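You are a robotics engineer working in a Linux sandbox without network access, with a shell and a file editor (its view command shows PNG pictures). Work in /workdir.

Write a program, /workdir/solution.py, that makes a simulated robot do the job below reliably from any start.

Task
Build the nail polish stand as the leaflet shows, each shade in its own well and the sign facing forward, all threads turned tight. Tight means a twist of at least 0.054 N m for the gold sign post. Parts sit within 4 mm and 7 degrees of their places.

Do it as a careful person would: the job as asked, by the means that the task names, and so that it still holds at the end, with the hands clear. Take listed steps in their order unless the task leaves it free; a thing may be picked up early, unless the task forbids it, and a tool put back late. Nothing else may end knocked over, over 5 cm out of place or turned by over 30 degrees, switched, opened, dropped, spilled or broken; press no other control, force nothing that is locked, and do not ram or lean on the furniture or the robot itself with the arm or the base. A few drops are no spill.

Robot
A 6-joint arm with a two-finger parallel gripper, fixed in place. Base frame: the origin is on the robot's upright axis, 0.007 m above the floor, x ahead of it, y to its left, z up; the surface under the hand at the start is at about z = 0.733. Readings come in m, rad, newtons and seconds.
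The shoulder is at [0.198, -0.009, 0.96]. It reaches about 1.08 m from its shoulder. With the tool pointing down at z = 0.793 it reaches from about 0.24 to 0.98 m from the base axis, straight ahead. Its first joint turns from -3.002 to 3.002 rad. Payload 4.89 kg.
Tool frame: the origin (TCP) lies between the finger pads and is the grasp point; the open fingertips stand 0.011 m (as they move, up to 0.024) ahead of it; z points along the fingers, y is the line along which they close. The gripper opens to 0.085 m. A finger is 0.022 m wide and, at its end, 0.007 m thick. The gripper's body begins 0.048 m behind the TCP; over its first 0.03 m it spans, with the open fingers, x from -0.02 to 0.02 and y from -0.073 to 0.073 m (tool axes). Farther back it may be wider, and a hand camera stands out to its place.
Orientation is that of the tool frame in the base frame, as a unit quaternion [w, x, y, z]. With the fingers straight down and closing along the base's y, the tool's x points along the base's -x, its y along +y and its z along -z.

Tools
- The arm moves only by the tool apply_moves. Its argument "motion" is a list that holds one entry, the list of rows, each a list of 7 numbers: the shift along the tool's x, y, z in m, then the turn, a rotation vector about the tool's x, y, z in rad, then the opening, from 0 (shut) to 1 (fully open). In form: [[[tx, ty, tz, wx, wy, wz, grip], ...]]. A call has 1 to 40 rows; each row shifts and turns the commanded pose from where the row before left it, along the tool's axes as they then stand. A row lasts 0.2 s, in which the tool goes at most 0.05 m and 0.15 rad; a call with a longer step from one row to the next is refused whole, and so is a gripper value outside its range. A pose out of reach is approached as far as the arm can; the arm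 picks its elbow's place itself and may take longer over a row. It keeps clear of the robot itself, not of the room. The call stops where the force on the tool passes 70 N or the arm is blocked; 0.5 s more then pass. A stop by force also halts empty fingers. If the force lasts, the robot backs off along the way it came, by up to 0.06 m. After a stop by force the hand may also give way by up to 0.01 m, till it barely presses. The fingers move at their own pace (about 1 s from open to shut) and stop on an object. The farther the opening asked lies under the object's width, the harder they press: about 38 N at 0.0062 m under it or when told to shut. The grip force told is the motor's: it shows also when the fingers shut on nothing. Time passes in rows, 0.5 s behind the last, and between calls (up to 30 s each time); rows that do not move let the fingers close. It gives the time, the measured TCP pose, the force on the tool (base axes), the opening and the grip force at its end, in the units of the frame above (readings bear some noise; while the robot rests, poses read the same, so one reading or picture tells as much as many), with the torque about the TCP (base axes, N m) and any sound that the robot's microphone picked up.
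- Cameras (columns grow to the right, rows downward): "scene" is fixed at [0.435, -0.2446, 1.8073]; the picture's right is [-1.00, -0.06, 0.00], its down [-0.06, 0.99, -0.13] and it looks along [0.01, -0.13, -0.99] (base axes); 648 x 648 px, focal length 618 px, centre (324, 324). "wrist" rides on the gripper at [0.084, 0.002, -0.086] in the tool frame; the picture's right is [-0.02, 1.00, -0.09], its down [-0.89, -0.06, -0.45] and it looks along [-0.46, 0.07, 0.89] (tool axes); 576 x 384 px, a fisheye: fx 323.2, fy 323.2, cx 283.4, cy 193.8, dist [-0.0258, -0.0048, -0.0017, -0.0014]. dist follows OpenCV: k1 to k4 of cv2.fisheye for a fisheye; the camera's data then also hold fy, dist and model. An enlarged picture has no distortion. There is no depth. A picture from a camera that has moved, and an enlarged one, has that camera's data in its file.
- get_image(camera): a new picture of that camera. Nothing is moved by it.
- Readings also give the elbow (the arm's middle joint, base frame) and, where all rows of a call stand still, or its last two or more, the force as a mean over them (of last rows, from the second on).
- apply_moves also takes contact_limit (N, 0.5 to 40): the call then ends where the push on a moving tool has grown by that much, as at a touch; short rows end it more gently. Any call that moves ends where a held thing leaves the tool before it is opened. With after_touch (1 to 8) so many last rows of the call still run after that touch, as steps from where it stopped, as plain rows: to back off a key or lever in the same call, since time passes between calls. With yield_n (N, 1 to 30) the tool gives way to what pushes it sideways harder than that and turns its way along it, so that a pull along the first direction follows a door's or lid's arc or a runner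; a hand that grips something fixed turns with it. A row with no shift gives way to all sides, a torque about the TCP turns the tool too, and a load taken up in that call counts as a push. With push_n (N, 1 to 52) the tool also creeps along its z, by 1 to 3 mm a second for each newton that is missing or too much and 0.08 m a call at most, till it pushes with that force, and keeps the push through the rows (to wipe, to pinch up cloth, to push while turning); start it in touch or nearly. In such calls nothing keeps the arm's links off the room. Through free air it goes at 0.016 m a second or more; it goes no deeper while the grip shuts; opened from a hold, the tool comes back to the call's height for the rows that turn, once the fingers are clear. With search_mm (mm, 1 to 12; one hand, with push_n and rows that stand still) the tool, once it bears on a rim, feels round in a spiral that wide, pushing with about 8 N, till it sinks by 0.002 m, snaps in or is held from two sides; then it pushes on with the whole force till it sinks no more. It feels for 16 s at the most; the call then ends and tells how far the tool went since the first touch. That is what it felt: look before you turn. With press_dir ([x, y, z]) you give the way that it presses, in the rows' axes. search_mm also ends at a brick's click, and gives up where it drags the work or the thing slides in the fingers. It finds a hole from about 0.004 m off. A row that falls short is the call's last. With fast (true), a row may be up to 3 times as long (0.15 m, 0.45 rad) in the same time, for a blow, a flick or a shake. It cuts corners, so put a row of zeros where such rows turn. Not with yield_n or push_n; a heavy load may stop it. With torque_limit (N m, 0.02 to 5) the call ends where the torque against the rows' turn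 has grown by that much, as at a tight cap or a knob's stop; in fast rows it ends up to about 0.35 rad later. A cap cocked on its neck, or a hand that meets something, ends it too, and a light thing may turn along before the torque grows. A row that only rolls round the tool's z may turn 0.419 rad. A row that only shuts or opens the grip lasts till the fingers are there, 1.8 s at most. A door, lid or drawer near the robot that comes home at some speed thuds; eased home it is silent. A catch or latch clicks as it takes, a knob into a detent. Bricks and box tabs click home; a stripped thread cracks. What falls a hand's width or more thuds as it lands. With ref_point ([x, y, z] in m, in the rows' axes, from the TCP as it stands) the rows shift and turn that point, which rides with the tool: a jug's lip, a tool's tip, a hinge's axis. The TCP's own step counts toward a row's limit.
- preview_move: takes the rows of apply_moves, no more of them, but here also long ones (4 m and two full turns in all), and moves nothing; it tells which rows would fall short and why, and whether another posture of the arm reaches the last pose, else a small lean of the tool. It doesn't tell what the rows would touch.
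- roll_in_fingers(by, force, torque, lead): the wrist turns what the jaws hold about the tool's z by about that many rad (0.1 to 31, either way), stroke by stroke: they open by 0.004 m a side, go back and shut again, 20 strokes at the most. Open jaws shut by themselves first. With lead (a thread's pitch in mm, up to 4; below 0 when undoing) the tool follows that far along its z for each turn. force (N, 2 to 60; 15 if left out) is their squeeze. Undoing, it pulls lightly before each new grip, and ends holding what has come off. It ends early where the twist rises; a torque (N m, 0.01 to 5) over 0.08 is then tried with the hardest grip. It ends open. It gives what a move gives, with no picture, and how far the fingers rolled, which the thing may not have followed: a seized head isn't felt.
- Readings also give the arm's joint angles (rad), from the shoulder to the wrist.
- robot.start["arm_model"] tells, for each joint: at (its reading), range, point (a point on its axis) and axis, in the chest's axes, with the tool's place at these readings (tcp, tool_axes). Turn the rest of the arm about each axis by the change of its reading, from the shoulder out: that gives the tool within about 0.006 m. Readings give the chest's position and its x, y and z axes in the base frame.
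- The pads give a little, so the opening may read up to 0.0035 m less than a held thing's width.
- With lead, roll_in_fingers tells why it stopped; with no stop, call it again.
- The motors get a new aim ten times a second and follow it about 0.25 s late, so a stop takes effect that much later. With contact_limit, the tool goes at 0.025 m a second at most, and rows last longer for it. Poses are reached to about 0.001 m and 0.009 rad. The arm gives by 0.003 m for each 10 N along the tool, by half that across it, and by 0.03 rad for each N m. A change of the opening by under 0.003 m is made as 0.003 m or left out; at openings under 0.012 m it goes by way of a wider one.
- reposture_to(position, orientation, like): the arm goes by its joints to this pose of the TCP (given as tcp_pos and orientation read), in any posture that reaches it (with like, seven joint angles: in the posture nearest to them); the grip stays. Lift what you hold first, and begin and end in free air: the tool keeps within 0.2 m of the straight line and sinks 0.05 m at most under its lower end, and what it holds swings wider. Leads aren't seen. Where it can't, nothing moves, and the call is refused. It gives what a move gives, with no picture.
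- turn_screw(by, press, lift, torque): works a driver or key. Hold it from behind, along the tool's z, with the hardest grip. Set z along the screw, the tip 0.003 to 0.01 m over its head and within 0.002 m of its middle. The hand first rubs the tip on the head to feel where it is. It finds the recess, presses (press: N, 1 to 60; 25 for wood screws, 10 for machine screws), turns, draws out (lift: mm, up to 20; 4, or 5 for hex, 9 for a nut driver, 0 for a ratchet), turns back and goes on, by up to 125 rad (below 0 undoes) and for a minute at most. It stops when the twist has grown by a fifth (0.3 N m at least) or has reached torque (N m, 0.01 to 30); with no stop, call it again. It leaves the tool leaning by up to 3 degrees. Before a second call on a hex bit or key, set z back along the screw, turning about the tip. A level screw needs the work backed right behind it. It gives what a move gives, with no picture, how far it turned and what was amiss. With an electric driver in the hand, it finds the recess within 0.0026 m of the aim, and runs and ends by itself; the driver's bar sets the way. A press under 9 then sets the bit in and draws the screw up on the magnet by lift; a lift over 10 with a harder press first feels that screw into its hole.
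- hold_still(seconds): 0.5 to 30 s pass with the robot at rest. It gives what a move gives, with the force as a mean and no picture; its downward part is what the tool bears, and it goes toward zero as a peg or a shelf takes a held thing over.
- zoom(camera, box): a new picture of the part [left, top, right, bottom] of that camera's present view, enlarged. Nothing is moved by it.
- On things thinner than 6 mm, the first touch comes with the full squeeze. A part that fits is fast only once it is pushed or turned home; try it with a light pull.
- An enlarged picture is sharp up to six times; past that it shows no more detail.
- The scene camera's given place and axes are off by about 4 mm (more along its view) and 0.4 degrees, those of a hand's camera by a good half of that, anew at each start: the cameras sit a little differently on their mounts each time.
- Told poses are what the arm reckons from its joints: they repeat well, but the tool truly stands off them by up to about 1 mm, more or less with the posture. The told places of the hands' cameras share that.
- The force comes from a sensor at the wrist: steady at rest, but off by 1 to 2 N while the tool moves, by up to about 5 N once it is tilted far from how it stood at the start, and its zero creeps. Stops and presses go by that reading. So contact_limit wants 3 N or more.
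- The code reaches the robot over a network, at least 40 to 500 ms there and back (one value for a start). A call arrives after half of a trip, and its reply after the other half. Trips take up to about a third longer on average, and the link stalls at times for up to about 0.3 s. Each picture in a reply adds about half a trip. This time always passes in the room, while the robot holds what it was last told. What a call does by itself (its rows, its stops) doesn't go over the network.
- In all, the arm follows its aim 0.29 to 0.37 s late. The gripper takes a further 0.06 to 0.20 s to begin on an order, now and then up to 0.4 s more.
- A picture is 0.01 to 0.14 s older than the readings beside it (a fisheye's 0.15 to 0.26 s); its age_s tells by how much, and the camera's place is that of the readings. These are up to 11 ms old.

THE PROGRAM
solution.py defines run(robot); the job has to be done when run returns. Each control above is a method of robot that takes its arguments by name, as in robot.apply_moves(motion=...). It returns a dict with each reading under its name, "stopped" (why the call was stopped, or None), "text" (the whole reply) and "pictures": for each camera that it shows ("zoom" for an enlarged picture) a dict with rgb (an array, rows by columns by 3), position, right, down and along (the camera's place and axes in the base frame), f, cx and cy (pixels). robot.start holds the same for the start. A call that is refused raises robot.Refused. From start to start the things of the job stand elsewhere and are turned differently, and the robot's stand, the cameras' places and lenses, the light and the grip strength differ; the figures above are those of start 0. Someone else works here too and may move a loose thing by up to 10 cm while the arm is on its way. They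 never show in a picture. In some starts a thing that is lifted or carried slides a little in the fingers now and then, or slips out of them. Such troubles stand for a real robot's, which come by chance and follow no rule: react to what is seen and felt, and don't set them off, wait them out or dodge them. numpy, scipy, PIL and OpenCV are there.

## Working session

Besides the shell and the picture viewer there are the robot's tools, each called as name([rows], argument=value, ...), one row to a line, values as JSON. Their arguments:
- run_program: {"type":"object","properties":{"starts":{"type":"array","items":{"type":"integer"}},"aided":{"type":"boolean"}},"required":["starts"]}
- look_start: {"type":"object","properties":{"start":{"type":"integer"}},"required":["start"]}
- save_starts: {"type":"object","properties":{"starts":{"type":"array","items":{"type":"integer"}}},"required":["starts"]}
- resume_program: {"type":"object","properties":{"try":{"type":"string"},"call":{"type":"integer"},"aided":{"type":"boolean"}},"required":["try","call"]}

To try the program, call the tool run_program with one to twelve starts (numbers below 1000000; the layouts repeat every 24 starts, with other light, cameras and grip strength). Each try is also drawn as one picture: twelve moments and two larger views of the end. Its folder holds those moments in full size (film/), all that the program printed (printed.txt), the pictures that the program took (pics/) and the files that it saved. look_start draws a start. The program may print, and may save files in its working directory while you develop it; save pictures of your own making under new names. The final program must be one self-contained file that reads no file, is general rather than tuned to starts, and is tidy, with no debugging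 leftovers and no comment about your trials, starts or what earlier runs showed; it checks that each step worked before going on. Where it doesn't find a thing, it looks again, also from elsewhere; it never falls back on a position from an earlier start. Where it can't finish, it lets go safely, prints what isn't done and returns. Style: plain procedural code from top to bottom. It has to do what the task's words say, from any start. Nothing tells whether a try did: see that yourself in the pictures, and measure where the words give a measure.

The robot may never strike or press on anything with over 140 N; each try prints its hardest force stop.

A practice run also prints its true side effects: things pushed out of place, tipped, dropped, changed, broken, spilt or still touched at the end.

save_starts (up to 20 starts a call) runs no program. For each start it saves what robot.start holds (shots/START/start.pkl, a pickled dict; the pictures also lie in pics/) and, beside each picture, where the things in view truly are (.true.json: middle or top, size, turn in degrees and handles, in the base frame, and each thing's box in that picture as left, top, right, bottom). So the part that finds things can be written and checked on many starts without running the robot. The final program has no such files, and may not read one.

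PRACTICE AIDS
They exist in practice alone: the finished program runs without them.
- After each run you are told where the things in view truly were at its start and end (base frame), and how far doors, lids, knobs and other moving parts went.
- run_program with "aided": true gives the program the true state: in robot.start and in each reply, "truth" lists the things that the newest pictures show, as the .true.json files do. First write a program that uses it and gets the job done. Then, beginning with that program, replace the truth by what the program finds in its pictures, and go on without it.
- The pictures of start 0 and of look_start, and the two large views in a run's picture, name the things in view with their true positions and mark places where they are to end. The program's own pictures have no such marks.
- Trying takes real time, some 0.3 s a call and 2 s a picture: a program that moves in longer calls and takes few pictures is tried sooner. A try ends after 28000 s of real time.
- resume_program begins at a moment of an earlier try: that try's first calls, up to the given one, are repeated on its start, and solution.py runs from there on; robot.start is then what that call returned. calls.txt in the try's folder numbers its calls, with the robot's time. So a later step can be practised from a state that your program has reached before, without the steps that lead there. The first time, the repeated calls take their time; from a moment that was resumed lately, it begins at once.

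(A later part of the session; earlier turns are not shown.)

```bash
cd /workdir && wc -l src/*.py && cat build.sh mockvary.sh
```

```text
    86 src/10_basics.py
   148 src/20_motion.py
    83 src/30_camera.py
   287 src/40_shapes.py
   155 src/45_fit.py
    49 src/50_find.py
   179 src/55_detect.py
    63 src/60_shades.py
   116 src/65_travel.py
   202 src/70_survey.py
   274 src/75_grasp.py
   197 src/80_handle.py
   227 src/90_build.py
  2066 total
#!/bin/bash
# build.sh [extra files]: lib.py = src without dev lines; solution.py = src + extras; no extras = final
cd /workdir; cat src/*.py | grep -v '# dev$' > lib.py
if [ $# = 0 ]; then cp lib.py solution.py; else cat src/*.py "$@" > solution.py; fi; python3 -m py_compile solution.py lib.py
#!/bin/bash
export OMP_NUM_THREADS=1 OPENBLAS_NUM_THREADS=1 VARY=1 M=3; cd /workdir
for seed in "$@"; do for i in 0 1 26 27 4 53 30 31 32 33 34 35 60 37 38 39 64 17 42 43 44 45 46 47; do o=$(python3 mock.py $i $((seed*100+i)) 0 | tr '\n' ' ' | cut -c1-130); echo "== $i $seed $o"; grep STEP tmp/m$M/log.txt | awk '{for(i=1;i<=NF;i++) if($i=="total" && $(i+1)>1.6) print}' | sed 's/  */ /g' | cut -c1-110; done; done
```

```bash
cd /workdir && cat src/10_basics.py src/20_motion.py
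```

```text
"""Build the nail polish stand shown on the leaflet.

The hand camera is calibrated on the base plate, every part is found by fitting
its shape to pictures, and each one is then picked, measured in the fingers,
fitted by touch and checked. Poses are 4 x 4 matrices in the robot's base frame.
"""
from functools import lru_cache
from itertools import product

import cv2
import numpy as np
from numpy.linalg import inv as inverse
from scipy import ndimage
from scipy.linalg import eigvalsh
from scipy.optimize import linear_sum_assignment
from scipy.spatial.transform import Rotation

MM = 0.001
UP = np.array([0.0, 0.0, 1.0])
JAW = 0.085
SURFACE = 0.733
STRETCH = 0.99
TIGHT = 0.054

# What the program knows of the robot and of the bench; filled in by run().
ARM = {}
BENCH = {}


# ------------------------------------------------------------------ geometry

def turn(vector):
    return Rotation.from_rotvec(vector).as_matrix()


def turn_vector(matrix):
    return Rotation.from_matrix(matrix).as_rotvec()


def pose(position=(0, 0, 0), axes=np.eye(3)):
    result = np.eye(4)
    result[:3, :3] = axes
    result[:3, 3] = position
    return result


def level_pose(position, yaw):
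    return pose(position, turn(UP * yaw))


def carry(frame, points):
    """Points given in a frame, expressed in that frame's parent."""
    return np.asarray(points, float) @ frame[:3, :3].T + frame[:3, 3]


def shifted(frame, shift):
    return pose(frame[:3, 3] + shift, frame[:3, :3])


def unit(vectors):
    vectors = np.asarray(vectors, float)
    return vectors / (np.linalg.norm(vectors, axis=-1, keepdims=True) + 1e-12)


def length(vector):
    return float(np.linalg.norm(vector))


def heading(vector):
    return float(np.arctan2(vector[1], vector[0]))


def wrap(angle):
    return (angle + np.pi) % (2 * np.pi) - np.pi


def swing(start, end):
    """Rotation vector of the shortest turn from one direction to another."""
    axis = np.cross(start, end)
    return unit(axis) * np.arctan2(length(axis), np.dot(start, end))


def hand_axes(yaw, pitch=0.0):
    """Fingers down and the camera looking toward yaw; pitch lowers its gaze."""
    return turn(UP * yaw) @ np.diag([-1.0, 1.0, -1.0]) @ turn([0, pitch, 0])


# -------------------------------------------------------------------- motion

def note(reply):
    """Keep the newest readings."""
    w, x, y, z = reply["orientation"]
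    ARM["reply"] = reply
    ARM["tool"] = pose(reply["tcp_pos"], Rotation.from_quat([x, y, z, w]).as_matrix())
    ARM["width"] = reply["grip_width"]
    return reply


def wake(robot):
    """Take the arm's dimensions and first readings."""
    model = robot.start["arm_model"]
    point, across = np.array(model["point"]), np.array(model["axis"][1])
    ARM.update(
        robot=robot,
        root=np.array(robot.start["chest position"]) + point[0],
        upper=length(np.cross(point[3] - point[1], across)),
        fore=length(np.cross(point[4] - point[3], across)),
        offset=float((point[6] - point[0]) @ across),
        wrist=abs((point[6] - point[5]) @ model["axis"][5]),
        hand=abs((model["tcp"] - point[5]) @ model["axis"][6]),
        fisheye=robot.start["pictures"]["wrist"], lens=np.eye(4), mounts=[], held=None, span=0.0)
    note(robot.start)
    ARM.update(aim=ARM["tool"], trust=0, grip=min(1.0, ARM["width"] / JAW))
    learn_mount(ARM["fisheye"])


def posture(tool):
    """First and last joint angle, stretch of the arm and its joints' places for a tool pose."""
    along = tool[:3, 2]
    wrist = tool[:3, 3] - ARM["hand"] * along
    radius = length((wrist - ARM["root"])[:2])
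    waist = heading(wrist - ARM["root"]) - np.arcsin(min(1.0, ARM["offset"] / radius))
    across = np.array([-np.sin(waist), np.cos(waist), 0.0])
    back = unit(np.cross(across, along))
    knuckle = wrist + ARM["wrist"] * back
    chord = knuckle - ARM["offset"] * across - ARM["root"]
    share = 0.5 + (ARM["upper"] ** 2 - ARM["fore"] ** 2) / (2 * chord @ chord)
    bend = np.sqrt(max(0.0, ARM["upper"] ** 2 - share ** 2 * chord @ chord))
    elbow = ARM["root"] + share * chord + bend * np.cross(unit(chord), across)
    roll = np.arctan2(tool[:3, 0] @ np.cross(along, back), tool[:3, 0] @ back)
    return dict(waist=waist, roll=roll, winding=waist - roll, radius=radius, skew=abs(across @ along),
                stretch=length(chord) / (ARM["upper"] + ARM["fore"]),
                places=np.array([wrist, knuckle, ARM["root"] + chord, elbow]))


def reachable(tool):
    """Whether the arm can take a pose with room to spare, clear of its own camera mast."""
    joints = posture(tool)
    mast = -1.89 if joints["radius"] > 0.47 else -1.83 if joints["places"][0, 2] < 1.35 else -1.45
    return (0.25 < joints["stretch"] < STRETCH and joints["radius"] > 0.27 and joints["waist"] > mast
            and joints["skew"] < 0.9 and abs(joints["roll"]) < 2.98)


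def drawn_in(tool):
    """A pose moved toward the robot as far as the arm's length demands."""
    inward = np.append(unit(ARM["root"][:2] - tool[:2, 3]), 0)
    for _ in range(100):
        if posture(tool)["stretch"] < STRETCH:
            break
        tool = shifted(tool, 2 * MM * inward)
    return tool


def send(path, rest=3, **options):
    """Run the tool along poses, one row each, then let it rest for some rows."""
    rows, last = [], ARM["aim"]
    for frame in path:
        step = inverse(last) @ frame
        rows.append([*step[:3, 3], *turn_vector(step[:3, :3]), ARM["grip"]])
        last = frame
    rows += [[0, 0, 0, 0, 0, 0, ARM["grip"]]] * rest
    for first in range(0, len(rows), 40):
        batch = np.array(rows[first:first + 40], float).tolist()
        reply = note(ARM["robot"].apply_moves(motion=[batch], **options))
        if reply["stopped"]:
            break
    # The joints move in small steps, so the commanded pose is a running mean of readings.
    miss = inverse(last) @ ARM["tool"]
    astray = length(miss[:3, 3]) > 2.5 * MM or length(turn_vector(miss[:3, :3])) > 0.025
    ARM["trust"] = 1 if reply["stopped"] or astray or "push_n" in options else min(ARM["trust"] + 1, 4)
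    ARM["aim"] = last @ pose(miss[:3, 3] / ARM["trust"],
                             turn(turn_vector(miss[:3, :3]) / ARM["trust"]))
    if ARM["held"]:
        ARM["held"]["pose"] = ARM["tool"] @ ARM["hold"]
        if not gripping():
            ARM["held"] = None
    return reply


def gripping():
    """Whether the jaws stand at the width of what they were to take."""
    return -3.5 * MM < ARM["width"] - ARM["span"] < 2.5 * MM


def eased(rows):
    """Fractions of a move that starts and ends gently."""
    count = int(np.ceil(rows))
    if count < 2:
        return np.array([1.0])
    pace = np.array([0.35, 0.7] + [1.0] * (count - 2) + [0.7, 0.35])
    return np.cumsum(pace) / pace.sum()


def line(start, end, step=0.02, angle=0.12):
    shift = end[:3, 3] - start[:3, 3]
    spin = turn_vector(start[:3, :3].T @ end[:3, :3])
    return [pose(start[:3, 3] + share * shift, start[:3, :3] @ turn(share * spin))
            for share in eased(max(length(shift) / step, length(spin) / angle))]


def sweep(start, end, bow):
    """Poses between two far ones on a way bowed aside, turning as the last joint allows."""
    leans, yaws, windings, wrists = [], [], [], []
    for frame in (start, end):
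        lean = swing(-UP, frame[:3, 2])
        joints = posture(frame)
        leans.append(lean)
        yaws.append(heading(turn(-lean) @ -frame[:3, 0]))
        windings.append(joints["winding"])
        wrists.append((joints["places"][0] - ARM["root"])[:2])
    winding = windings[1] - windings[0]
    spin = winding + wrap(yaws[1] - yaws[0] - winding)
    nearest = min(length(wrists[0]), length(wrists[1]), 0.36)
    path, aside = [], bow * unit(wrists[1] - wrists[0])[::-1] * [1, -1]
    for share in eased(max(np.hypot(length(end[:3, 3] - start[:3, 3]), 2.5 * bow) / 0.03,
                           (abs(spin) + length(leans[1] - leans[0])) / 0.14)):
        axes = turn(leans[0] + share * (leans[1] - leans[0])) @ hand_axes(yaws[0] + share * spin)
        wrist = wrists[0] + share * (wrists[1] - wrists[0]) + np.sin(np.pi * share) * aside
        wrist = ARM["root"][:2] + unit(wrist) * max(nearest, length(wrist))
        height = start[2, 3] + share * (end[2, 3] - start[2, 3])
        frame = pose([*(wrist + ARM["hand"] * axes[:2, 2]), height], axes)
        path += line(path[-1] if path else start, drawn_in(frame), 0.045, 0.145)
    return path


def glide(target, step=0.02, rest=3, **options):
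    """Move straight to a nearby pose."""
    return send(line(ARM["aim"], target, step), rest, **options)


def set_jaws(width, rest=4):
    ARM["grip"] = float(np.clip(width / JAW, 0, 1))
    return send([], rest)
```

```bash
cd /workdir && cat src/75_grasp.py
```

```text
# ------------------------------------------------------------ choosing a grasp

def grips(kind, up):
    """Where a part can be held from one side: point, closing directions, width, depth of the fingertips, cost."""
    k = KIT
    along_x, along_y, along_z = [(-axis, axis) for axis in np.eye(3)]
    around = [hand_axes(yaw)[:, 1] for yaw in np.arange(24) * np.pi / 12]
    face, board = (k["sign_front"] + k["sign_back"]) / 2, k["sign_back"] - k["sign_front"]
    sockets, across = (-k["stud_x"], k["stud_x"]), np.cross(up, [1, 0, 0])
    if kind == "rail":
        width, depth = (k["rail_h"], 12 - k["rail_y"]) if abs(up[1]) > 0.9 else (2 * k["rail_y"], 5.8)
        return [((x, 0, k["rail_h"] / 2), (across, -across), width, depth, abs(x) / 50)
                for x in (0, -22, 22, -44, 44, -70, 70)]
    if up[2] > 0.9:
        return dict(
            post=[((0, 0, k["post_h"] - 22), around, 2 * k["post_r"], 8, 0)],
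            bottle=[((0, 0, k["neck_h"] + 12), around, 2 * k["cap_r"], 8, 0)],
            side=[((0, y, z), [closing], 2 * k["side_w"], 8, cost + 0.3 * (closing[0] > 0))
                  for y, z, cost in ((8, 46, 0), (2, 58, 0.4), (40, 80, 0.6)) for closing in along_x],
            sign=[((x, face, k["sign_h"] - 24), along_y, board, 8, abs(x) / 50) for x in (0, -25, 25)])[kind]
    if up[2] < -0.9:
        return [((x, 2, 0), along_x, 2 * k["socket_r"], 8, 0) for x in sockets]
    wide, high = np.abs([across, up]) @ [0, board, k["sign_h"]]
    return dict(
        post=[((0, 0, z), along_x, 2 * k["post_r"], 5.2, abs(z - 115) / 60) for z in (115, 140, 90, 55, 15)],
        bottle=[((0, 0, k["neck_h"] + 17), along_x, 2 * k["cap_r"], 9, 0),
                ((0, 0, k["top_h"] - 9), along_x, 2 * k["cap_r"], 4, 0.8),
                ((0, 0, k["body_h"] - 8), along_x, 2 * k["body_r"], 9, 0.3),
                ((0, 0, k["body_h"] / 2), along_x, 2 * k["body_r"], 9, 0.4)],
        side=[((0, row * k["step_l"], k["first_h"] + (row + 1) * k["step_h"] + 9), along_y, 2 * k["tab_l"], 1.7, cost)
              for row, cost in ((0, 0), (1, 0.3), (-1, 0.8))]
        + [((0, -21, (k["first_h"] + k["step_h"]) / 2), along_z, k["first_h"] + k["step_h"], 1.7, 0.5)],
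        sign=[((x, 0, k["socket_h"] - 6), along_x, 2 * k["socket_r"], 5.5, 0) for x in sockets if up[1] > 0]
        + [((x, face, k["sign_h"] / 2), (across, -across), wide, high / 2 - 1, 0.8) for x in (0, -30, 30)])[kind]


def nearest_rest(part):
    """The axes of the level resting pose that is most like the part's own."""
    return max(resting_poses(part["kind"]), key=lambda rest: rest[2, :3] @ part["pose"][2, :3])[:3, :3]


def open_sides(part):
    """The directions, in its own frame, from which the hand comes to a part as it rests."""
    up = nearest_rest(part)[2]
    if part["kind"] == "rail" and abs(up[0]) > 0.9:
        return [UP]
    return [up, -UP] if part["kind"] == "sign" and up[2] < -0.2 else [up]


def grasps_on(part):
    """Every grasp of a part as it rests, with its pose in the tool frame before and after closing.

    A standing sign that is far off can be taken askew: it tips into line as the jaws shut."""
    kind, metres, found = part["kind"], BENCH["scale"] * MM, []
    for up in open_sides(part):
        tips = np.arange(-5, 6) * 0.15 if kind == "sign" and up[2] > 0.9 else [0.0]
        for point, closings, width, depth, cost in grips(kind, up):
            point, width = np.array(point) * metres, width * metres
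            for closing, pitch, tip in product(closings, np.arange(-7, 8) * 0.15, tips):
                axes = np.column_stack([np.cross(up, closing), closing, -up]) @ turn([0, pitch, 0])
                corner, nose = [axes @ [-11 * MM * share, 0, fingertip(width)]
                                for share in (np.sign(pitch), np.clip(pitch / 0.6, -1, 1))]
                hold = inverse(pose(point - nose - up * (depth * metres + up @ (corner - nose)), axes))
                pivot = point + 8 * MM * up
                found.append(dict(hold=hold, take=hold @ pose(pivot, turn([tip, 0, 0])) @ pose(-pivot),
                                  width=width, across=width + 0.04 * abs(tip), under=kind == "sign" and up[2] < -0.9,
                                  cost=cost + abs(pitch) + 2 * abs(tip) + 0.5 * (tip != 0)))
    return found


def way_in(tool):
    """The steepest direction from which the open fingers slide past a part without brushing it."""
    return unit(UP - tool[2, 1] * tool[:3, 1])


def awkwardness(part, frame, hold, width):
    """How tight it is to bring the open hand down round a part at this pose; infinite if too tight."""
    tool = frame @ inverse(hold)
    if tool[2, 2] > -0.45 or not (reachable(tool) and reachable(shifted(tool, UP * 0.07))):
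        return np.inf
    hand = carry(tool, hand_points(round(width / MM)))
    floors = parts_of("mat", "plate")
    if room(hand, bodies([dict(part, pose=frame)] + floors), 0.004) < 0.7 * MM:
        return np.inf
    joints = posture(tool)
    others = bodies(parts_of("leaflet", *STOCK), part)
    gap = min(min(room(hand + way_in(tool) * rise, others, 0.015) for rise in (0, 0.015, 0.04)),
              arm_room(tool, joined([others, bodies(floors)])) - 0.005)
    if gap < 1.5 * MM:
        return np.inf
    # Other people's things stand at the back of the table, in line with the leaflet.
    rear = carry(inverse(BENCH["back"]), hand)
    trespass = max(0, np.minimum(rear[:, 1], 0.09 - rear[:, 2]).max())
    return (1.5 * MM / gap - 0.1 + 0.01 * joints["roll"] ** 2 + 0.3 * (abs(joints["roll"]) > 2.85)
            + 8 * max(0, joints["stretch"] - 0.96) + 3 * max(0, 0.36 - joints["stretch"])
            + 0.3 * joints["skew"] + 40 * trespass)


def taking_cost(part, frame):
    """The cost of the easiest grasp of a part at this pose."""
    best = np.inf
    for grasp in sorted(grasps_on(dict(part, pose=frame)), key=lambda grasp: grasp["cost"]):
        if grasp["cost"] < best:
            best = min(best, grasp["cost"] + awkwardness(part, frame, grasp["take"], grasp["across"] + 0.005))
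    return best


def plan_move(part, seats, lean, doubt):
    """The easiest grasp that takes a part to one of these poses, the tool leaning no more than lean there.

    doubt stirs the grasps' order, so that one that has failed is not tried for ever."""
    best, known = dict(total=np.inf), {}
    chance = np.random.default_rng(doubt)
    grasps = [dict(grasp, cost=grasp["cost"] + 0.1 * doubt * chance.random()) for grasp in grasps_on(part)]
    for grasp in sorted(grasps, key=lambda grasp: grasp["cost"]):
        if grasp["cost"] >= best["total"]:
            break
        ends = [seat for seat in seats if seat[2, :3] @ grasp["hold"][2, :3] < -np.cos(lean)]
        if not ends:
            continue
        cost, width = min((awkwardness(part, part["pose"], grasp["take"], grasp["across"] + spare) + worry,
                           grasp["across"] + spare) for spare, worry in ((0.016, 0), (0.009, 0.1), (0.005, 0.4)))
        for seat in ends if grasp["cost"] + cost < best["total"] else []:
            key = tuple((seat @ inverse(grasp["hold"])).round(4).ravel())
            if key not in known:
                known[key] = awkwardness(part, seat, grasp["hold"], grasp["width"] + 0.007)
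            spin = np.ptp([posture(frame @ inverse(grasp["hold"]))["winding"] for frame in (part["pose"], seat)])
            total = grasp["cost"] + cost + known[key] + 0.04 * spin
            if total < best["total"]:
                best = dict(grasp, total=total, open=width, part=part, seat=seat)
    return best


def alike(kind, frame):
    """The poses in which a part looks the same as in this one."""
    count = 24 if kind in ROUND else 2 if kind == "rail" else 1
    return [frame @ level_pose([0, 0, 0], 2 * np.pi * step / count) for step in range(count)]


def free_places(part, axes, yaws):
    """For each yaw, the roomiest poses on the mat or plate for a part that rests with these axes."""
    rest, obstacles, places = resting(part["kind"], axes), bodies(BENCH["parts"], part), []
    spots = carry(BENCH["mat"], [(x, y, 0) for x in np.arange(-0.33, 0.34, 0.03)
                                 for y in np.arange(-0.16, 0.11, 0.02)])
    spots[:, 2] = ground(spots)
    for yaw in yaws:
        points, ranked = outline_of(dict(part, pose=level_pose([0, 0, 0], yaw) @ rest))[::3], []
        for spot in spots[spots[:, 2] < BENCH["mat"][2, 3] + MM]:
            taller = [column[obstacles[0][:, 2, 3] > spot[2]] for column in obstacles]
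            gap = room(spot + points, taller, 0.07)
            if gap > 0.008 and np.ptp(ground(spot + points + 0.01 * unit(points * [1, 1, 0]))) < MM:
                joints = posture(pose(spot, hand_axes(0)))
                strain = 0.1 * abs(joints["radius"] - 0.55) + 0.1 * max(0, -1.5 - joints["waist"])
                brink = max(0, -0.12 - carry(inverse(BENCH["mat"]), spot)[1])
                ranked.append((gap - strain - brink, tuple(spot)))
        chosen = []
        for _, spot in sorted(ranked, reverse=True):
            if len(chosen) < 4 and all(length(np.subtract(spot, other)) > 0.1 for other in chosen):
                chosen.append(spot)
        places += [level_pose(spot, yaw) @ rest for spot in chosen]
    return places


def next_axes(part):
    """The axes with which to put down a part that cannot go straight to its seat; upright if one hold will do.

    An overturned rail is first stood on end; one on its edge, and a sign on its back, are tilted till they tip."""
    up = nearest_rest(part)[2]
    if part["kind"] == "rail" and up[2] < -0.9:
        return turn([0, np.pi / 2, 0])
    if part["kind"] == "rail" and abs(up[1]) > 0.9:
        return turn([0.7, 0, 0])
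    if part["kind"] == "sign" and up[1] < -0.5:
        return turn([2.65 if up[2] < -0.2 else -1.75, 0, 0])
    return np.eye(3)


def plan_upright(part, seat, doubt):
    """How to take a part straight to its seat, or else to turn it toward upright in a free place."""
    kind = part["kind"]
    stands = kind not in ("post", "side")
    plan = dict(plan_move(part, alike(kind, seat), 0.5 if stands else 1.05, doubt), move="fit")
    if plan["total"] == np.inf and stands:
        places = free_places(part, next_axes(part), [0] if kind in ROUND else np.arange(12) * np.pi / 6)
        places = [place for place in places if abs(place[2, 0]) < 0.9 or taking_cost(part, place) < 1]
        plan = plan_move(part, [each for place in places for each in alike(kind, place)], 0.95, doubt)
        plan = dict(plan, total=plan["total"] + 3, move="relocate")
    return plan


def plan_roll(part):
    """How to roll a lying part that the fingers cannot get round toward the nearest place where they can."""
    best, frame, metres = dict(total=np.inf), part["pose"], BENCH["scale"] * MM
    ways = (way for distance, way in product(np.arange(0.01, 0.07, 0.01), (-1, 1))
            if taking_cost(part, frame @ pose([way * distance, 0, 0])) < np.inf)
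    way, radius = next(ways, 0), BENCH["solids"][part["kind"]][0, 3]
    heights = [point[2] * metres for point, _, width, _, _ in grips(part["kind"], [0, 1, 0])
               if way and width * metres > 1.9 * radius]
    for height, ahead, end in product(heights, np.array([-4, 0, 3, 6]) * MM, (-1, 1)):
        take = inverse(pose([way * ahead, radius + 3 * MM + fingertip(0), height],
                            [[end, 0, 0], [0, 0, -1], [0, end, 0]]))
        total = 9 + 200 * ahead + awkwardness(part, frame, take, 0)
        total += 10 * length(carry(frame, UP * height) - middle_of(part))
        if total < best["total"]:
            best = dict(total=total, move="roll", part=part, take=take, open=0,
                        stroke=way * frame[:3, 0] * (19 * MM - 2 * ahead))
    return best


def slides(part, way):
    """The poses to which a flat part can be slid in a direction without meeting anything or leaving the mat."""
    def brink(point):
        return beyond("mat", carry(inverse(BENCH["mat"]), point))

    points, middle, others = outline_of(part), middle_of(part), bodies(BENCH["parts"], part)
    points = points[points[:, 2] > points[:, 2].min() + 4 * MM]
    for distance in np.arange(0.01, 0.095, 0.01):
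        if (room(points + way * distance, others, 2 * MM) < room(points, others, 2 * MM) - 1.5 * MM
                or brink(middle + way * distance) > max(-0.025, brink(middle) + 0.02)):
            return
        yield shifted(part["pose"], way * distance)


def plan_push(part):
    """How to push a flat part that the fingers cannot get round to a place where they can."""
    best, frame, middle = dict(total=np.inf), part["pose"], middle_of(part)
    points = outline_of(part) - middle
    for way in [unit(end * axis * [1, 1, 0]) for axis, end in product(frame[:3, :3].T, (-1, 1)) if abs(axis[2]) < 0.5]:
        goals = [(taking_cost(part, goal) + 5 * length(goal - frame), goal) for goal in slides(part, way)]
        cost, goal = min(goals + [(np.inf, frame)], key=lambda each: each[0])
        for yaw, pitch in product((0, np.pi), (0, -0.3, 0.3)) if cost < np.inf else []:
            axes = hand_axes(heading(way) + yaw, pitch)
            hand = hand_points(0) @ axes.T
            drop = points[:, 2].min() + 3 * MM - hand[:, 2].min()
            behind = (points @ way).min() - 4 * MM - (hand[hand[:, 2] + drop < points[:, 2].max() + MM] @ way).max()
            take = inverse(pose(middle + way * behind + UP * drop, axes)) @ frame
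            total = 9 + cost + abs(pitch) + awkwardness(part, frame, take, 0) + awkwardness(part, goal, take, 0)
            if total < best["total"]:
                best = dict(total=total, move="push", part=part, take=take, open=0,
                            stroke=(goal - frame)[:3, 3] + way * 4 * MM)
    return best


def next_move(part, seat, doubt):
    """How to take a part toward its seat; one that lies badly is first laid down elsewhere, or worked free."""
    plan, lying, rest = plan_upright(part, seat, doubt), part["pose"], nearest_rest(part)
    if plan["total"] < np.inf:
        return plan
    toward = heading(ARM["root"] - BENCH["mat"][:3, 3]) - heading(rest[:, 2])
    for aside in sorted(np.arange(-6, 8) * 0.45, key=abs) if taking_cost(part, lying) < np.inf else []:
        for place in free_places(part, rest, [toward + aside]):
            shift = plan_move(part, [place], 1.05, doubt)
            if shift["total"] < np.inf:
                part["pose"] = place
                onward = plan_upright(part, seat, 0)
                part["pose"] = lying
                if onward["total"] < np.inf:
                    return dict(shift, total=shift["total"] + 6, move="relocate")
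    if np.ptp(outline_of(part)[:, 2]) > 0.042:
        return plan
    return plan_roll(part) if part["kind"] in ROUND else plan_push(part)


def plan_early(part, stand, doubt):
    """How to bring a part nearer now, if these parts of the stand would be in the arm's way later."""
    now, bench, places = taking_cost(part, part["pose"]), BENCH["parts"], []
    BENCH["parts"] = bench + stand
    if taking_cost(part, part["pose"]) > max(0.8, now + 0.1):
        places = [place for place in free_places(part, nearest_rest(part), np.arange(24) * np.pi / 12)
                  if taking_cost(part, place) < 0.6]
    BENCH["parts"] = bench
    return plan_move(part, places, 1.05, doubt)
```

```bash
cd /workdir && cat src/80_handle.py src/90_build.py
```

```text
# --------------------------------------------------------------- handling parts

def strayed(part, frame):
    """The farthest that any point of a part lies from where this pose would put it."""
    points = BENCH["edges"][part["kind"]][:, 0] * (UP if part["kind"] in ROUND else 1)
    return np.linalg.norm(carry(part["pose"], points) - carry(frame, points), axis=1).max()


def confirm(part, views, freedom, slack, leans=(0,)):
    """Refit a part if the views show it about where it should be; returns whether they do."""
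    guesses = [dict(part, pose=part["pose"] @ pose(axes=turn([lean, 0, 0]))) for lean in leans]
    for guess in guesses:
        guess["match"] = fit(guess, views, freedom, (0.006, 0.003, 0.002), bodies(BENCH["parts"], part),
                             pose(middle_of(part)))
    seen = max(guesses, key=lambda guess: guess["match"])
    log("  glance", part["name"], views[0]["n"], round(seen["match"], 2), six(inverse(part["pose"]) @ seen["pose"]))  # dev
    there = seen["match"] > 0.5 and strayed(seen, part["pose"]) < slack
    if there:
        part.update(seen)
    return there


def still_there(part):
    return confirm(part, [shoot(outline_of(part), 0.012)], [0.01, 0.01, 0, 0, 0, 0.05], 4 * MM)


def measure_hold():
    """Fit the held part's pose in the fingers; returns whether it is still held.

    A slide has to show clearly to be believed, and so has the turn of a thin part, seen edge on."""
    part = ARM["held"]
    if not part:
        return False
    view, others = shoot(outline_of(part), 0.012), bodies(BENCH["parts"], part)
    guesses = [([x, 0, z], 0, 0.0005, 0) for x in (0, -0.004, 0.004) for z in (0, 0.003, 0.006, 0.01)]
    guesses += [([0, 0, z], tip, 0.05, 0.1 if ARM["span"] < 0.008 else 0.02)
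                for z in (0, 0.008) for tip in (0, -0.1, 0.1, -0.25, 0.25)]
    best = -np.inf
    for slide, tip, play, doubt in guesses:
        seen = dict(part, pose=view["tool"] @ pose(slide, turn([0, tip, 0])) @ ARM["hold"])
        seen["match"] = fit(seen, [view], [0.003, 0.001, 0.003, 0.01, play, 0.01], (0.004, 0.002, 0.001),
                            others, view["tool"])
        score = seen["match"] - doubt - min(0.04, 15 * strayed(seen, view["tool"] @ ARM["hold"]))
        if score > best:
            best = score
            part.update(seen)
    log("  hold", view["n"], round(part["match"], 2), six(inverse(view["tool"]) @ part["pose"] @ inverse(ARM["hold"])), ARM["width"])  # dev
    ARM["hold"] = inverse(view["tool"]) @ part["pose"]
    return True


def approach(part, plan):
    """The last poses on the way to a grasp: from above, or along the fingers to get under an overhang."""
    tool = part["pose"] @ inverse(plan["take"])
    entry = shifted(tool, 0.025 * (-tool[:3, 2] if plan.get("under") else way_in(tool)))
    return above(entry, plan["open"]), entry, tool


def reach_for(part, plan):
    """Bring the open fingers round a part, looking on the way; returns whether it is between them."""
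    ARM["grip"] = plan["open"] / JAW
    if not (fly(approach(part, plan)[0]) and still_there(part)):
        return False
    over, entry, tool = approach(part, plan)
    reply = send(line(ARM["aim"], over) + line(over, entry) + line(entry, tool), contact_limit=5)
    if reply["stopped"]: log("  touched", six(inverse(tool) @ ARM["tool"]), reply["wrist_force"])  # dev
    blocked = reply["stopped"] and ARM["tool"][2, 3] > tool[2, 3] + 3 * MM
    return not blocked and still_there(part)


def pick(part, plan):
    """Take a part by the planned grasp; returns whether it is in the hand."""
    if not reach_for(part, plan):
        return False
    ARM.update(span=plan["width"], origin=part["pose"])
    set_jaws(0)
    log("  shut", ARM["width"], plan["width"], ARM["reply"]["wrist_force"])  # dev
    if gripping():
        ARM.update(held=part, hold=inverse(ARM["tool"]) @ part["pose"] @ inverse(plan["take"]) @ plan["hold"])
        lifted = shifted(ARM["aim"], UP * 0.015)
        send(line(ARM["aim"], lifted, 0.005) + line(lifted, shifted(lifted, UP * 0.015), 0.01))
    return measure_hold()


def rise():
    """Draw the fingers off a part and go up over everything."""
    lifted = shifted(ARM["aim"], way_in(ARM["aim"]) * 0.03)
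    send(line(ARM["aim"], lifted, 0.008) + line(lifted, above(lifted)))


def let_go():
    """Open the jaws a little and rise clear."""
    ARM["held"] = None
    set_jaws(max(ARM["span"] + 0.007, ARM["width"] + 0.006 * (ARM["grip"] == 0)))
    rise()


def line_up(part, frame, feet):
    """Bring the held part to a pose, correcting until its feet (points of it) stand true."""
    glide(frame @ inverse(ARM["hold"]), 0.008)
    for attempt in range(4):
        misses = (carry(frame, feet) - carry(part["pose"], feet)) * [1, 1, 0]
        log("    miss", (misses[:, :2] @ frame[:2, :2] / MM).round(2).ravel())  # dev
        if not ARM["held"] or np.linalg.norm(misses, axis=1).max() < (0.55 + 0.1 * attempt) * MM:
            break
        spin = turn_vector(frame[:3, :3] @ part["pose"][:3, :3].T) * UP * (len(feet) > 1)
        send([pose(ARM["aim"][:3, 3] + 0.6 * misses.mean(axis=0), turn(0.6 * spin) @ ARM["aim"][:3, :3])])


def press_down(part, seat):
    """Lower the held part straight down until it bears."""
    glide(shifted(ARM["aim"], UP * (seat[2, 3] - 2.5 * MM - part["pose"][2, 3])), 0.002, 2, contact_limit=5)
    log("    pressed", six(inverse(seat) @ part["pose"]), ARM["reply"]["wrist_force"], bool(ARM["reply"]["stopped"]))  # dev


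def feel_in():
    """Let the held part feel its way from the rim that it bears on into the hole."""
    send([], 2, push_n=8, search_mm=4, press_dir=(-ARM["tool"][2, :3]).tolist())
    send([])


def set_down(part, place):
    """Put the held part on the bench; returns whether it got there."""
    if not (fly(shifted(place, UP * 0.03) @ inverse(ARM["hold"])) and measure_hold()):
        return False
    glide(shifted(place, UP * 0.008) @ inverse(ARM["hold"]), 0.008)
    if ARM["held"]:
        press_down(part, place)
    if not ARM["held"]:
        return False
    part["pose"] = place
    return True


def put_back():
    """Set the held part down where it came from, or else upright in a free place."""
    part = ARM["held"]
    for place in [ARM["origin"]] + free_places(part, np.eye(3), np.arange(6) * np.pi / 3):
        if ARM["held"] and awkwardness(part, place, ARM["hold"], ARM["span"] + 0.007) < np.inf:
            if set_down(part, place):
                break


def relocate(part, plan):
    """Set a part down in another place on the bench, and see where it has come to rest."""
    done = pick(part, plan) and set_down(part, plan["seat"])
    if ARM["held"] and not done:
        put_back()
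    let_go()
    if not (done and still_there(part)):
        find_again(part)


def work_free(part, plan):
    """Push or roll a part a little way with the tips of the shut fingers, and see where it has come to rest."""
    if reach_for(part, plan):
        if plan["move"] == "push":
            glide(shifted(ARM["aim"], plan["stroke"]), 0.004, contact_limit=8)
            part["pose"] = ARM["tool"] @ plan["take"]
        else:
            glide(shifted(ARM["aim"], -UP * 0.007), 0.001, contact_limit=3)
            send([ARM["aim"]] * 4 + line(ARM["aim"], shifted(ARM["aim"], plan["stroke"]), 0.002), push_n=4)
        log("  worked", ARM["reply"]["wrist_force"], ARM["reply"]["stopped"], plan["stroke"])  # dev
        glide(shifted(ARM["aim"], 4 * MM * (UP if plan["move"] == "roll" else -unit(plan["stroke"]))))
    rise()
    find_again(part)


def twist(angle, torque):
    """Grip the post anew and turn it slowly; returns whether it resisted with this torque.

    The plate lies loose, so it is pressed onto the mat to keep it from turning along."""
    if posture(ARM["tool"])["roll"] > 2.3:
        glide(ARM["aim"] @ level_pose([0, 0, 0], -1.5))
    set_jaws(0)
    if not gripping():
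        return False
    send([], 6, push_n=8)
    before, t0 = ARM["tool"], ARM["reply"]["ft_torque"] + ARM["reply"]["wrist_force"]  # dev
    reply = send([ARM["aim"] @ level_pose([0, 0, 0], angle * row / 36) for row in range(1, 37)], 0,
                 torque_limit=torque, push_n=8)
    log("    twist", torque, turn_vector(before[:3, :3].T @ ARM["tool"][:3, :3])[2], bool(reply["stopped"]), t0, reply["ft_torque"])  # dev
    set_jaws(ARM["span"] + 0.008)
    return "torque" in (reply["stopped"] or "")


def screw_tight():
    """Run the post between the fingers down its stud and twist it home; returns whether it is tight."""
    ARM["held"] = None
    for _ in range(6):
        reply = note(ARM["robot"].roll_in_fingers(by=25, force=4, torque=0.025, lead=0.8))
        ARM.update(aim=ARM["tool"], trust=1, grip=ARM["width"] / JAW)
        if reply["stopped"] and any(twist(0.54, 1.6 * TIGHT) and twist(0.29, 2.3 * TIGHT) for _ in range(2)):
            return True
    return False


# ------------------------------------------------------------------- building

def list_steps(order):
    """The leaflet's steps: which part goes where on the plate, its feet, and how deep they go in."""
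    steps, centre, ends = [], np.zeros((1, 3)), np.array([[-1], [1]])
    hands, rows = ((-1, "left"), (1, "right")), ("front", "middle", "back")
    treads = size("first_h") - size("slot_h") + size("step_h") * np.arange(3)

    def add(label, name, place, feet, depth):
        steps.append(dict(label=label, name=name, place=pose(place), feet=feet, depth=depth))

    for end, hand in hands:
        add(f"{hand} post", "post", [end * size("stud_x"), size("stud_y"), 0], centre, size("stud_h"))
    for end, hand in hands:
        add(f"{hand} side", "side", [end * size("slot_x"), size("slot_y"), -size("slot_h")],
            ends * [0, size("tongue_l"), 0], size("slot_h"))
    for row in range(3):
        add(f"{rows[row]} rail", "rail", [0, well_place(row, 0)[1], treads[row]],
            ends * [size("slot_x"), 0, 0], size("tab_h"))
    for row in (2, 1, 0):
        for column in range(4):
            name = order[4 * row + column] + " bottle"
            add(name, name, [*well_place(row, column), treads[row] + size("rail_h") - size("well_h")],
                centre, size("well_h"))
    add("sign", "sign", [0, size("stud_y"), size("post_h")], ends * [size("stud_x"), 0, 0],
        size("pin_h") - size("post_h"))
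    return steps


def seat_of(step, rise=0.0):
    return shifted(BENCH["plate"]["pose"] @ step["place"], UP * rise)


def sight_seat(step):
    """Refit the stand in a picture of a step's place; returns whether it is there."""
    return fit_stand([shoot(carry(seat_of(step, step["depth"]), step["feet"]), 0.06)])


def gaps_under(part, step):
    """How far each foot of a part stands above its seat."""
    return carry(part["pose"], step["feet"])[:, 2] - seat_of(step)[2, 3]


def insert(part, step):
    """Carry the held part to its place on the stand; returns whether it is far enough in to be let go."""
    depth = step["depth"]
    if not (fly(seat_of(step, depth + 0.045) @ inverse(ARM["hold"])) and measure_hold()):
        return False
    if not sight_seat(step):
        find_stand()
        if not (ARM["held"] and fly(seat_of(step, depth + 0.045) @ inverse(ARM["hold"])) and measure_hold()):
            return False
    glide(seat_of(step, depth + 0.012) @ inverse(ARM["hold"]))
    for attempt in range(6):
        if not measure_hold():
            return False
        sight_seat(step)
        aside = 0.7 * MM * np.sqrt(max(0, attempt - 1)) * turn(UP * 2.4 * attempt)[0]
        line_up(part, shifted(seat_of(step, depth + 2.5 * MM), aside), step["feet"])
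        if ARM["held"]:
            press_down(part, seat_of(step))
        if ARM["held"] and gaps_under(part, step).min() > 0.6 * depth and part["kind"] not in ("rail", "sign"):
            feel_in()
        if not measure_hold():
            return False
        gaps = gaps_under(part, step)
        log("    gaps", (gaps / MM).round(1))  # dev
        if gaps.max() < 0.6 * depth:
            dev_seated(part, step)  # dev
            return True
        # A part that holds fast under a light pull is in, but cocked, and settles once it is free.
        if glide(shifted(ARM["aim"], UP * (depth + 6 * MM - gaps.min())), 0.004, contact_limit=6)["stopped"]:
            log("  STUCK", ARM["reply"]["stopped"])  # dev
            return bool(ARM["held"])
    return False


def fasten(post, seat):
    """Screw a post that is set on its stud tight, taking it anew if it is not held along its axis."""
    if ARM["hold"][2, 2] > -np.cos(0.02) or length(carry(inverse(post["pose"]), ARM["tool"][:3, 3])[:2]) > 1.5 * MM:
        log("  REGRASP", six(ARM["hold"]))  # dev
        post["pose"] = shifted(seat, UP * (post["pose"][2, 3] - seat[2, 3]))
        let_go()
        plan = plan_move(post, [post["pose"]], 0.05, 0)
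        if plan["total"] == np.inf or not reach_for(post, plan):
            return False
    return screw_tight()


def in_place(part, step):
    """Whether a part's pose is that of a step's seat, upright or leaning in its play."""
    feet = carry(part["pose"], step["feet"])
    return part["pose"][2, 2] > np.cos(0.1) and any(
        np.linalg.norm(feet - carry(seat, step["feet"]), axis=1).max() < 2.8 * MM
        for seat in alike(part["kind"], seat_of(step)))


def shown_seated(part, step, views):
    """Whether these views show a part in its place."""
    part["pose"] = seat_of(step)
    there = confirm(part, views, [0.002] * 3 + [0.03] * 3, 6 * MM, (0, 0.055)) and in_place(part, step)
    part["pose"] = seat_of(step)
    return there


def seated(part, step):
    """Whether a part that was just let go is in its place; in doubt it gets a closer look."""
    for closer in (False, True):
        part["pose"] = seat_of(step)
        views = close_views(part) if closer else [shoot(outline_of(part), 0.04)]
        fit_stand(views)
        if shown_seated(part, step, views) and (closer or part["match"] > 0.72):
            return True
    return False


def fit_in(part, plan, step):
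    """Take a part to its place on the stand; returns whether it is seen to sit there."""
    step["place"] = inverse(BENCH["plate"]["pose"]) @ plan["seat"]
    done = pick(part, plan) and insert(part, step) and (part["kind"] != "post" or fasten(part, seat_of(step)))
    if ARM["held"] and not done:
        put_back()
    let_go()
    return done and seated(part, step)


def parts_for(step):
    return [part for part in parts_being("loose") if part["name"] == step["name"]]


def build_in(step):
    """Do one step of the leaflet, starting over where a part was moved or has slipped; returns the part."""
    for attempt in range(14):
        in_the_way = [part for part in parts_for(step)
                      if beyond("plate", carry(inverse(BENCH["plate"]["pose"]), outline_of(part))).min() < 0]
        for part in in_the_way:
            if part["kind"] != "post" and in_place(part, step):
                return part
        plan = min((next_move(part, seat_of(step), attempt) for part in in_the_way or parts_for(step)),
                   key=lambda each: each["total"])
        if plan["total"] == np.inf:
            raise RuntimeError(f"the {step['name']} lies where the hand cannot take it")
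        part = plan["part"]
        log("STEP", step["label"], attempt, loc(part), plan["move"], "cost %.2f total %.2f spare %.3f" % (plan.get("cost", 0), plan["total"], plan["open"] - plan.get("width", 0)), loc(dict(pose=plan["seat"])) if plan["move"] == "relocate" else "", part["pose"][2, :3].round(2))  # dev
        if plan["move"] in ("push", "roll"):
            work_free(part, plan)
        elif plan["move"] == "relocate":
            relocate(part, plan)
        elif fit_in(part, plan, step):
            return part
        else:
            find_again(part)
    raise RuntimeError(f"the {step['name']} would not go into its place")


def fetch_early(steps):
    """Bring nearer the far parts that the arm could not reach past the stand when their turn comes."""
    stand = []
    for step in steps:
        for attempt in range(3):
            plan = min((plan_early(part, stand, attempt) for part in parts_for(step)),
                       key=lambda each: each["total"])
            if plan["total"] == np.inf:
                break
            log("STEP", "early " + step["label"], attempt, loc(plan["part"]), "cost %.2f total %.2f" % (plan["cost"], plan["total"]), loc(dict(pose=plan["seat"])))  # dev
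            relocate(plan["part"], plan)
        stand.append(dict(parts_for(step)[0], state="built", pose=seat_of(step)))


def inspect(steps):
    """Look the stand over from all sides, and reopen the steps whose parts have left their places."""
    views = find_stand()
    lost = [step for step in steps if step["name"] != "post"
            and not (shown_seated(step["part"], step, views) or seated(step["part"], step))]
    for part in [step.pop("part") for step in lost]:
        find_again(part)


def open_steps(steps):
    return [step for step in steps if "part" not in step]


def build(steps):
    """Do the steps in their order and check that all of them still hold."""
    for _ in range(2):
        for step in open_steps(steps):
            step["part"] = build_in(step)
            step["part"].update(state="built", pose=seat_of(step))
            save("step")  # dev
        inspect(steps)
        if not open_steps(steps):
            return
    raise RuntimeError("some parts do not stay in their places")


def withdraw():
    """Put back whatever is still held and lift the hand clear."""
    if ARM["held"]:
        put_back()
        let_go()
    glide(drawn_in(shifted(ARM["aim"], UP * max(0.0, SURFACE + 0.38 - ARM["aim"][2, 3]))))


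def run(robot):
    robot = Proxy(robot)  # dev
    wake(robot)
    BENCH.update(colours={})
    steps = [dict(label="the whole stand")]
    try:
        views = find_plate()
        order = read_leaflet()
        views += overviews(stations_all_over(0.0))
        calibrate(views)
        take_stock(views, TABLE)
        BENCH["order"] = order; save("stock")  # dev
        steps = list_steps(order)
        steps = dev_steps(steps)  # dev
        fetch_early(steps)
        build(steps)
        print("The stand is built.")
    except (RuntimeError, ValueError, robot.Refused) as trouble:
        log(traceback.format_exc())  # dev
        undone = [step["label"] for step in open_steps(steps)] + ["the closing check"]
        print(f"Stopped: {trouble}. Not done: {', '.join(undone)}.")
    withdraw()
```

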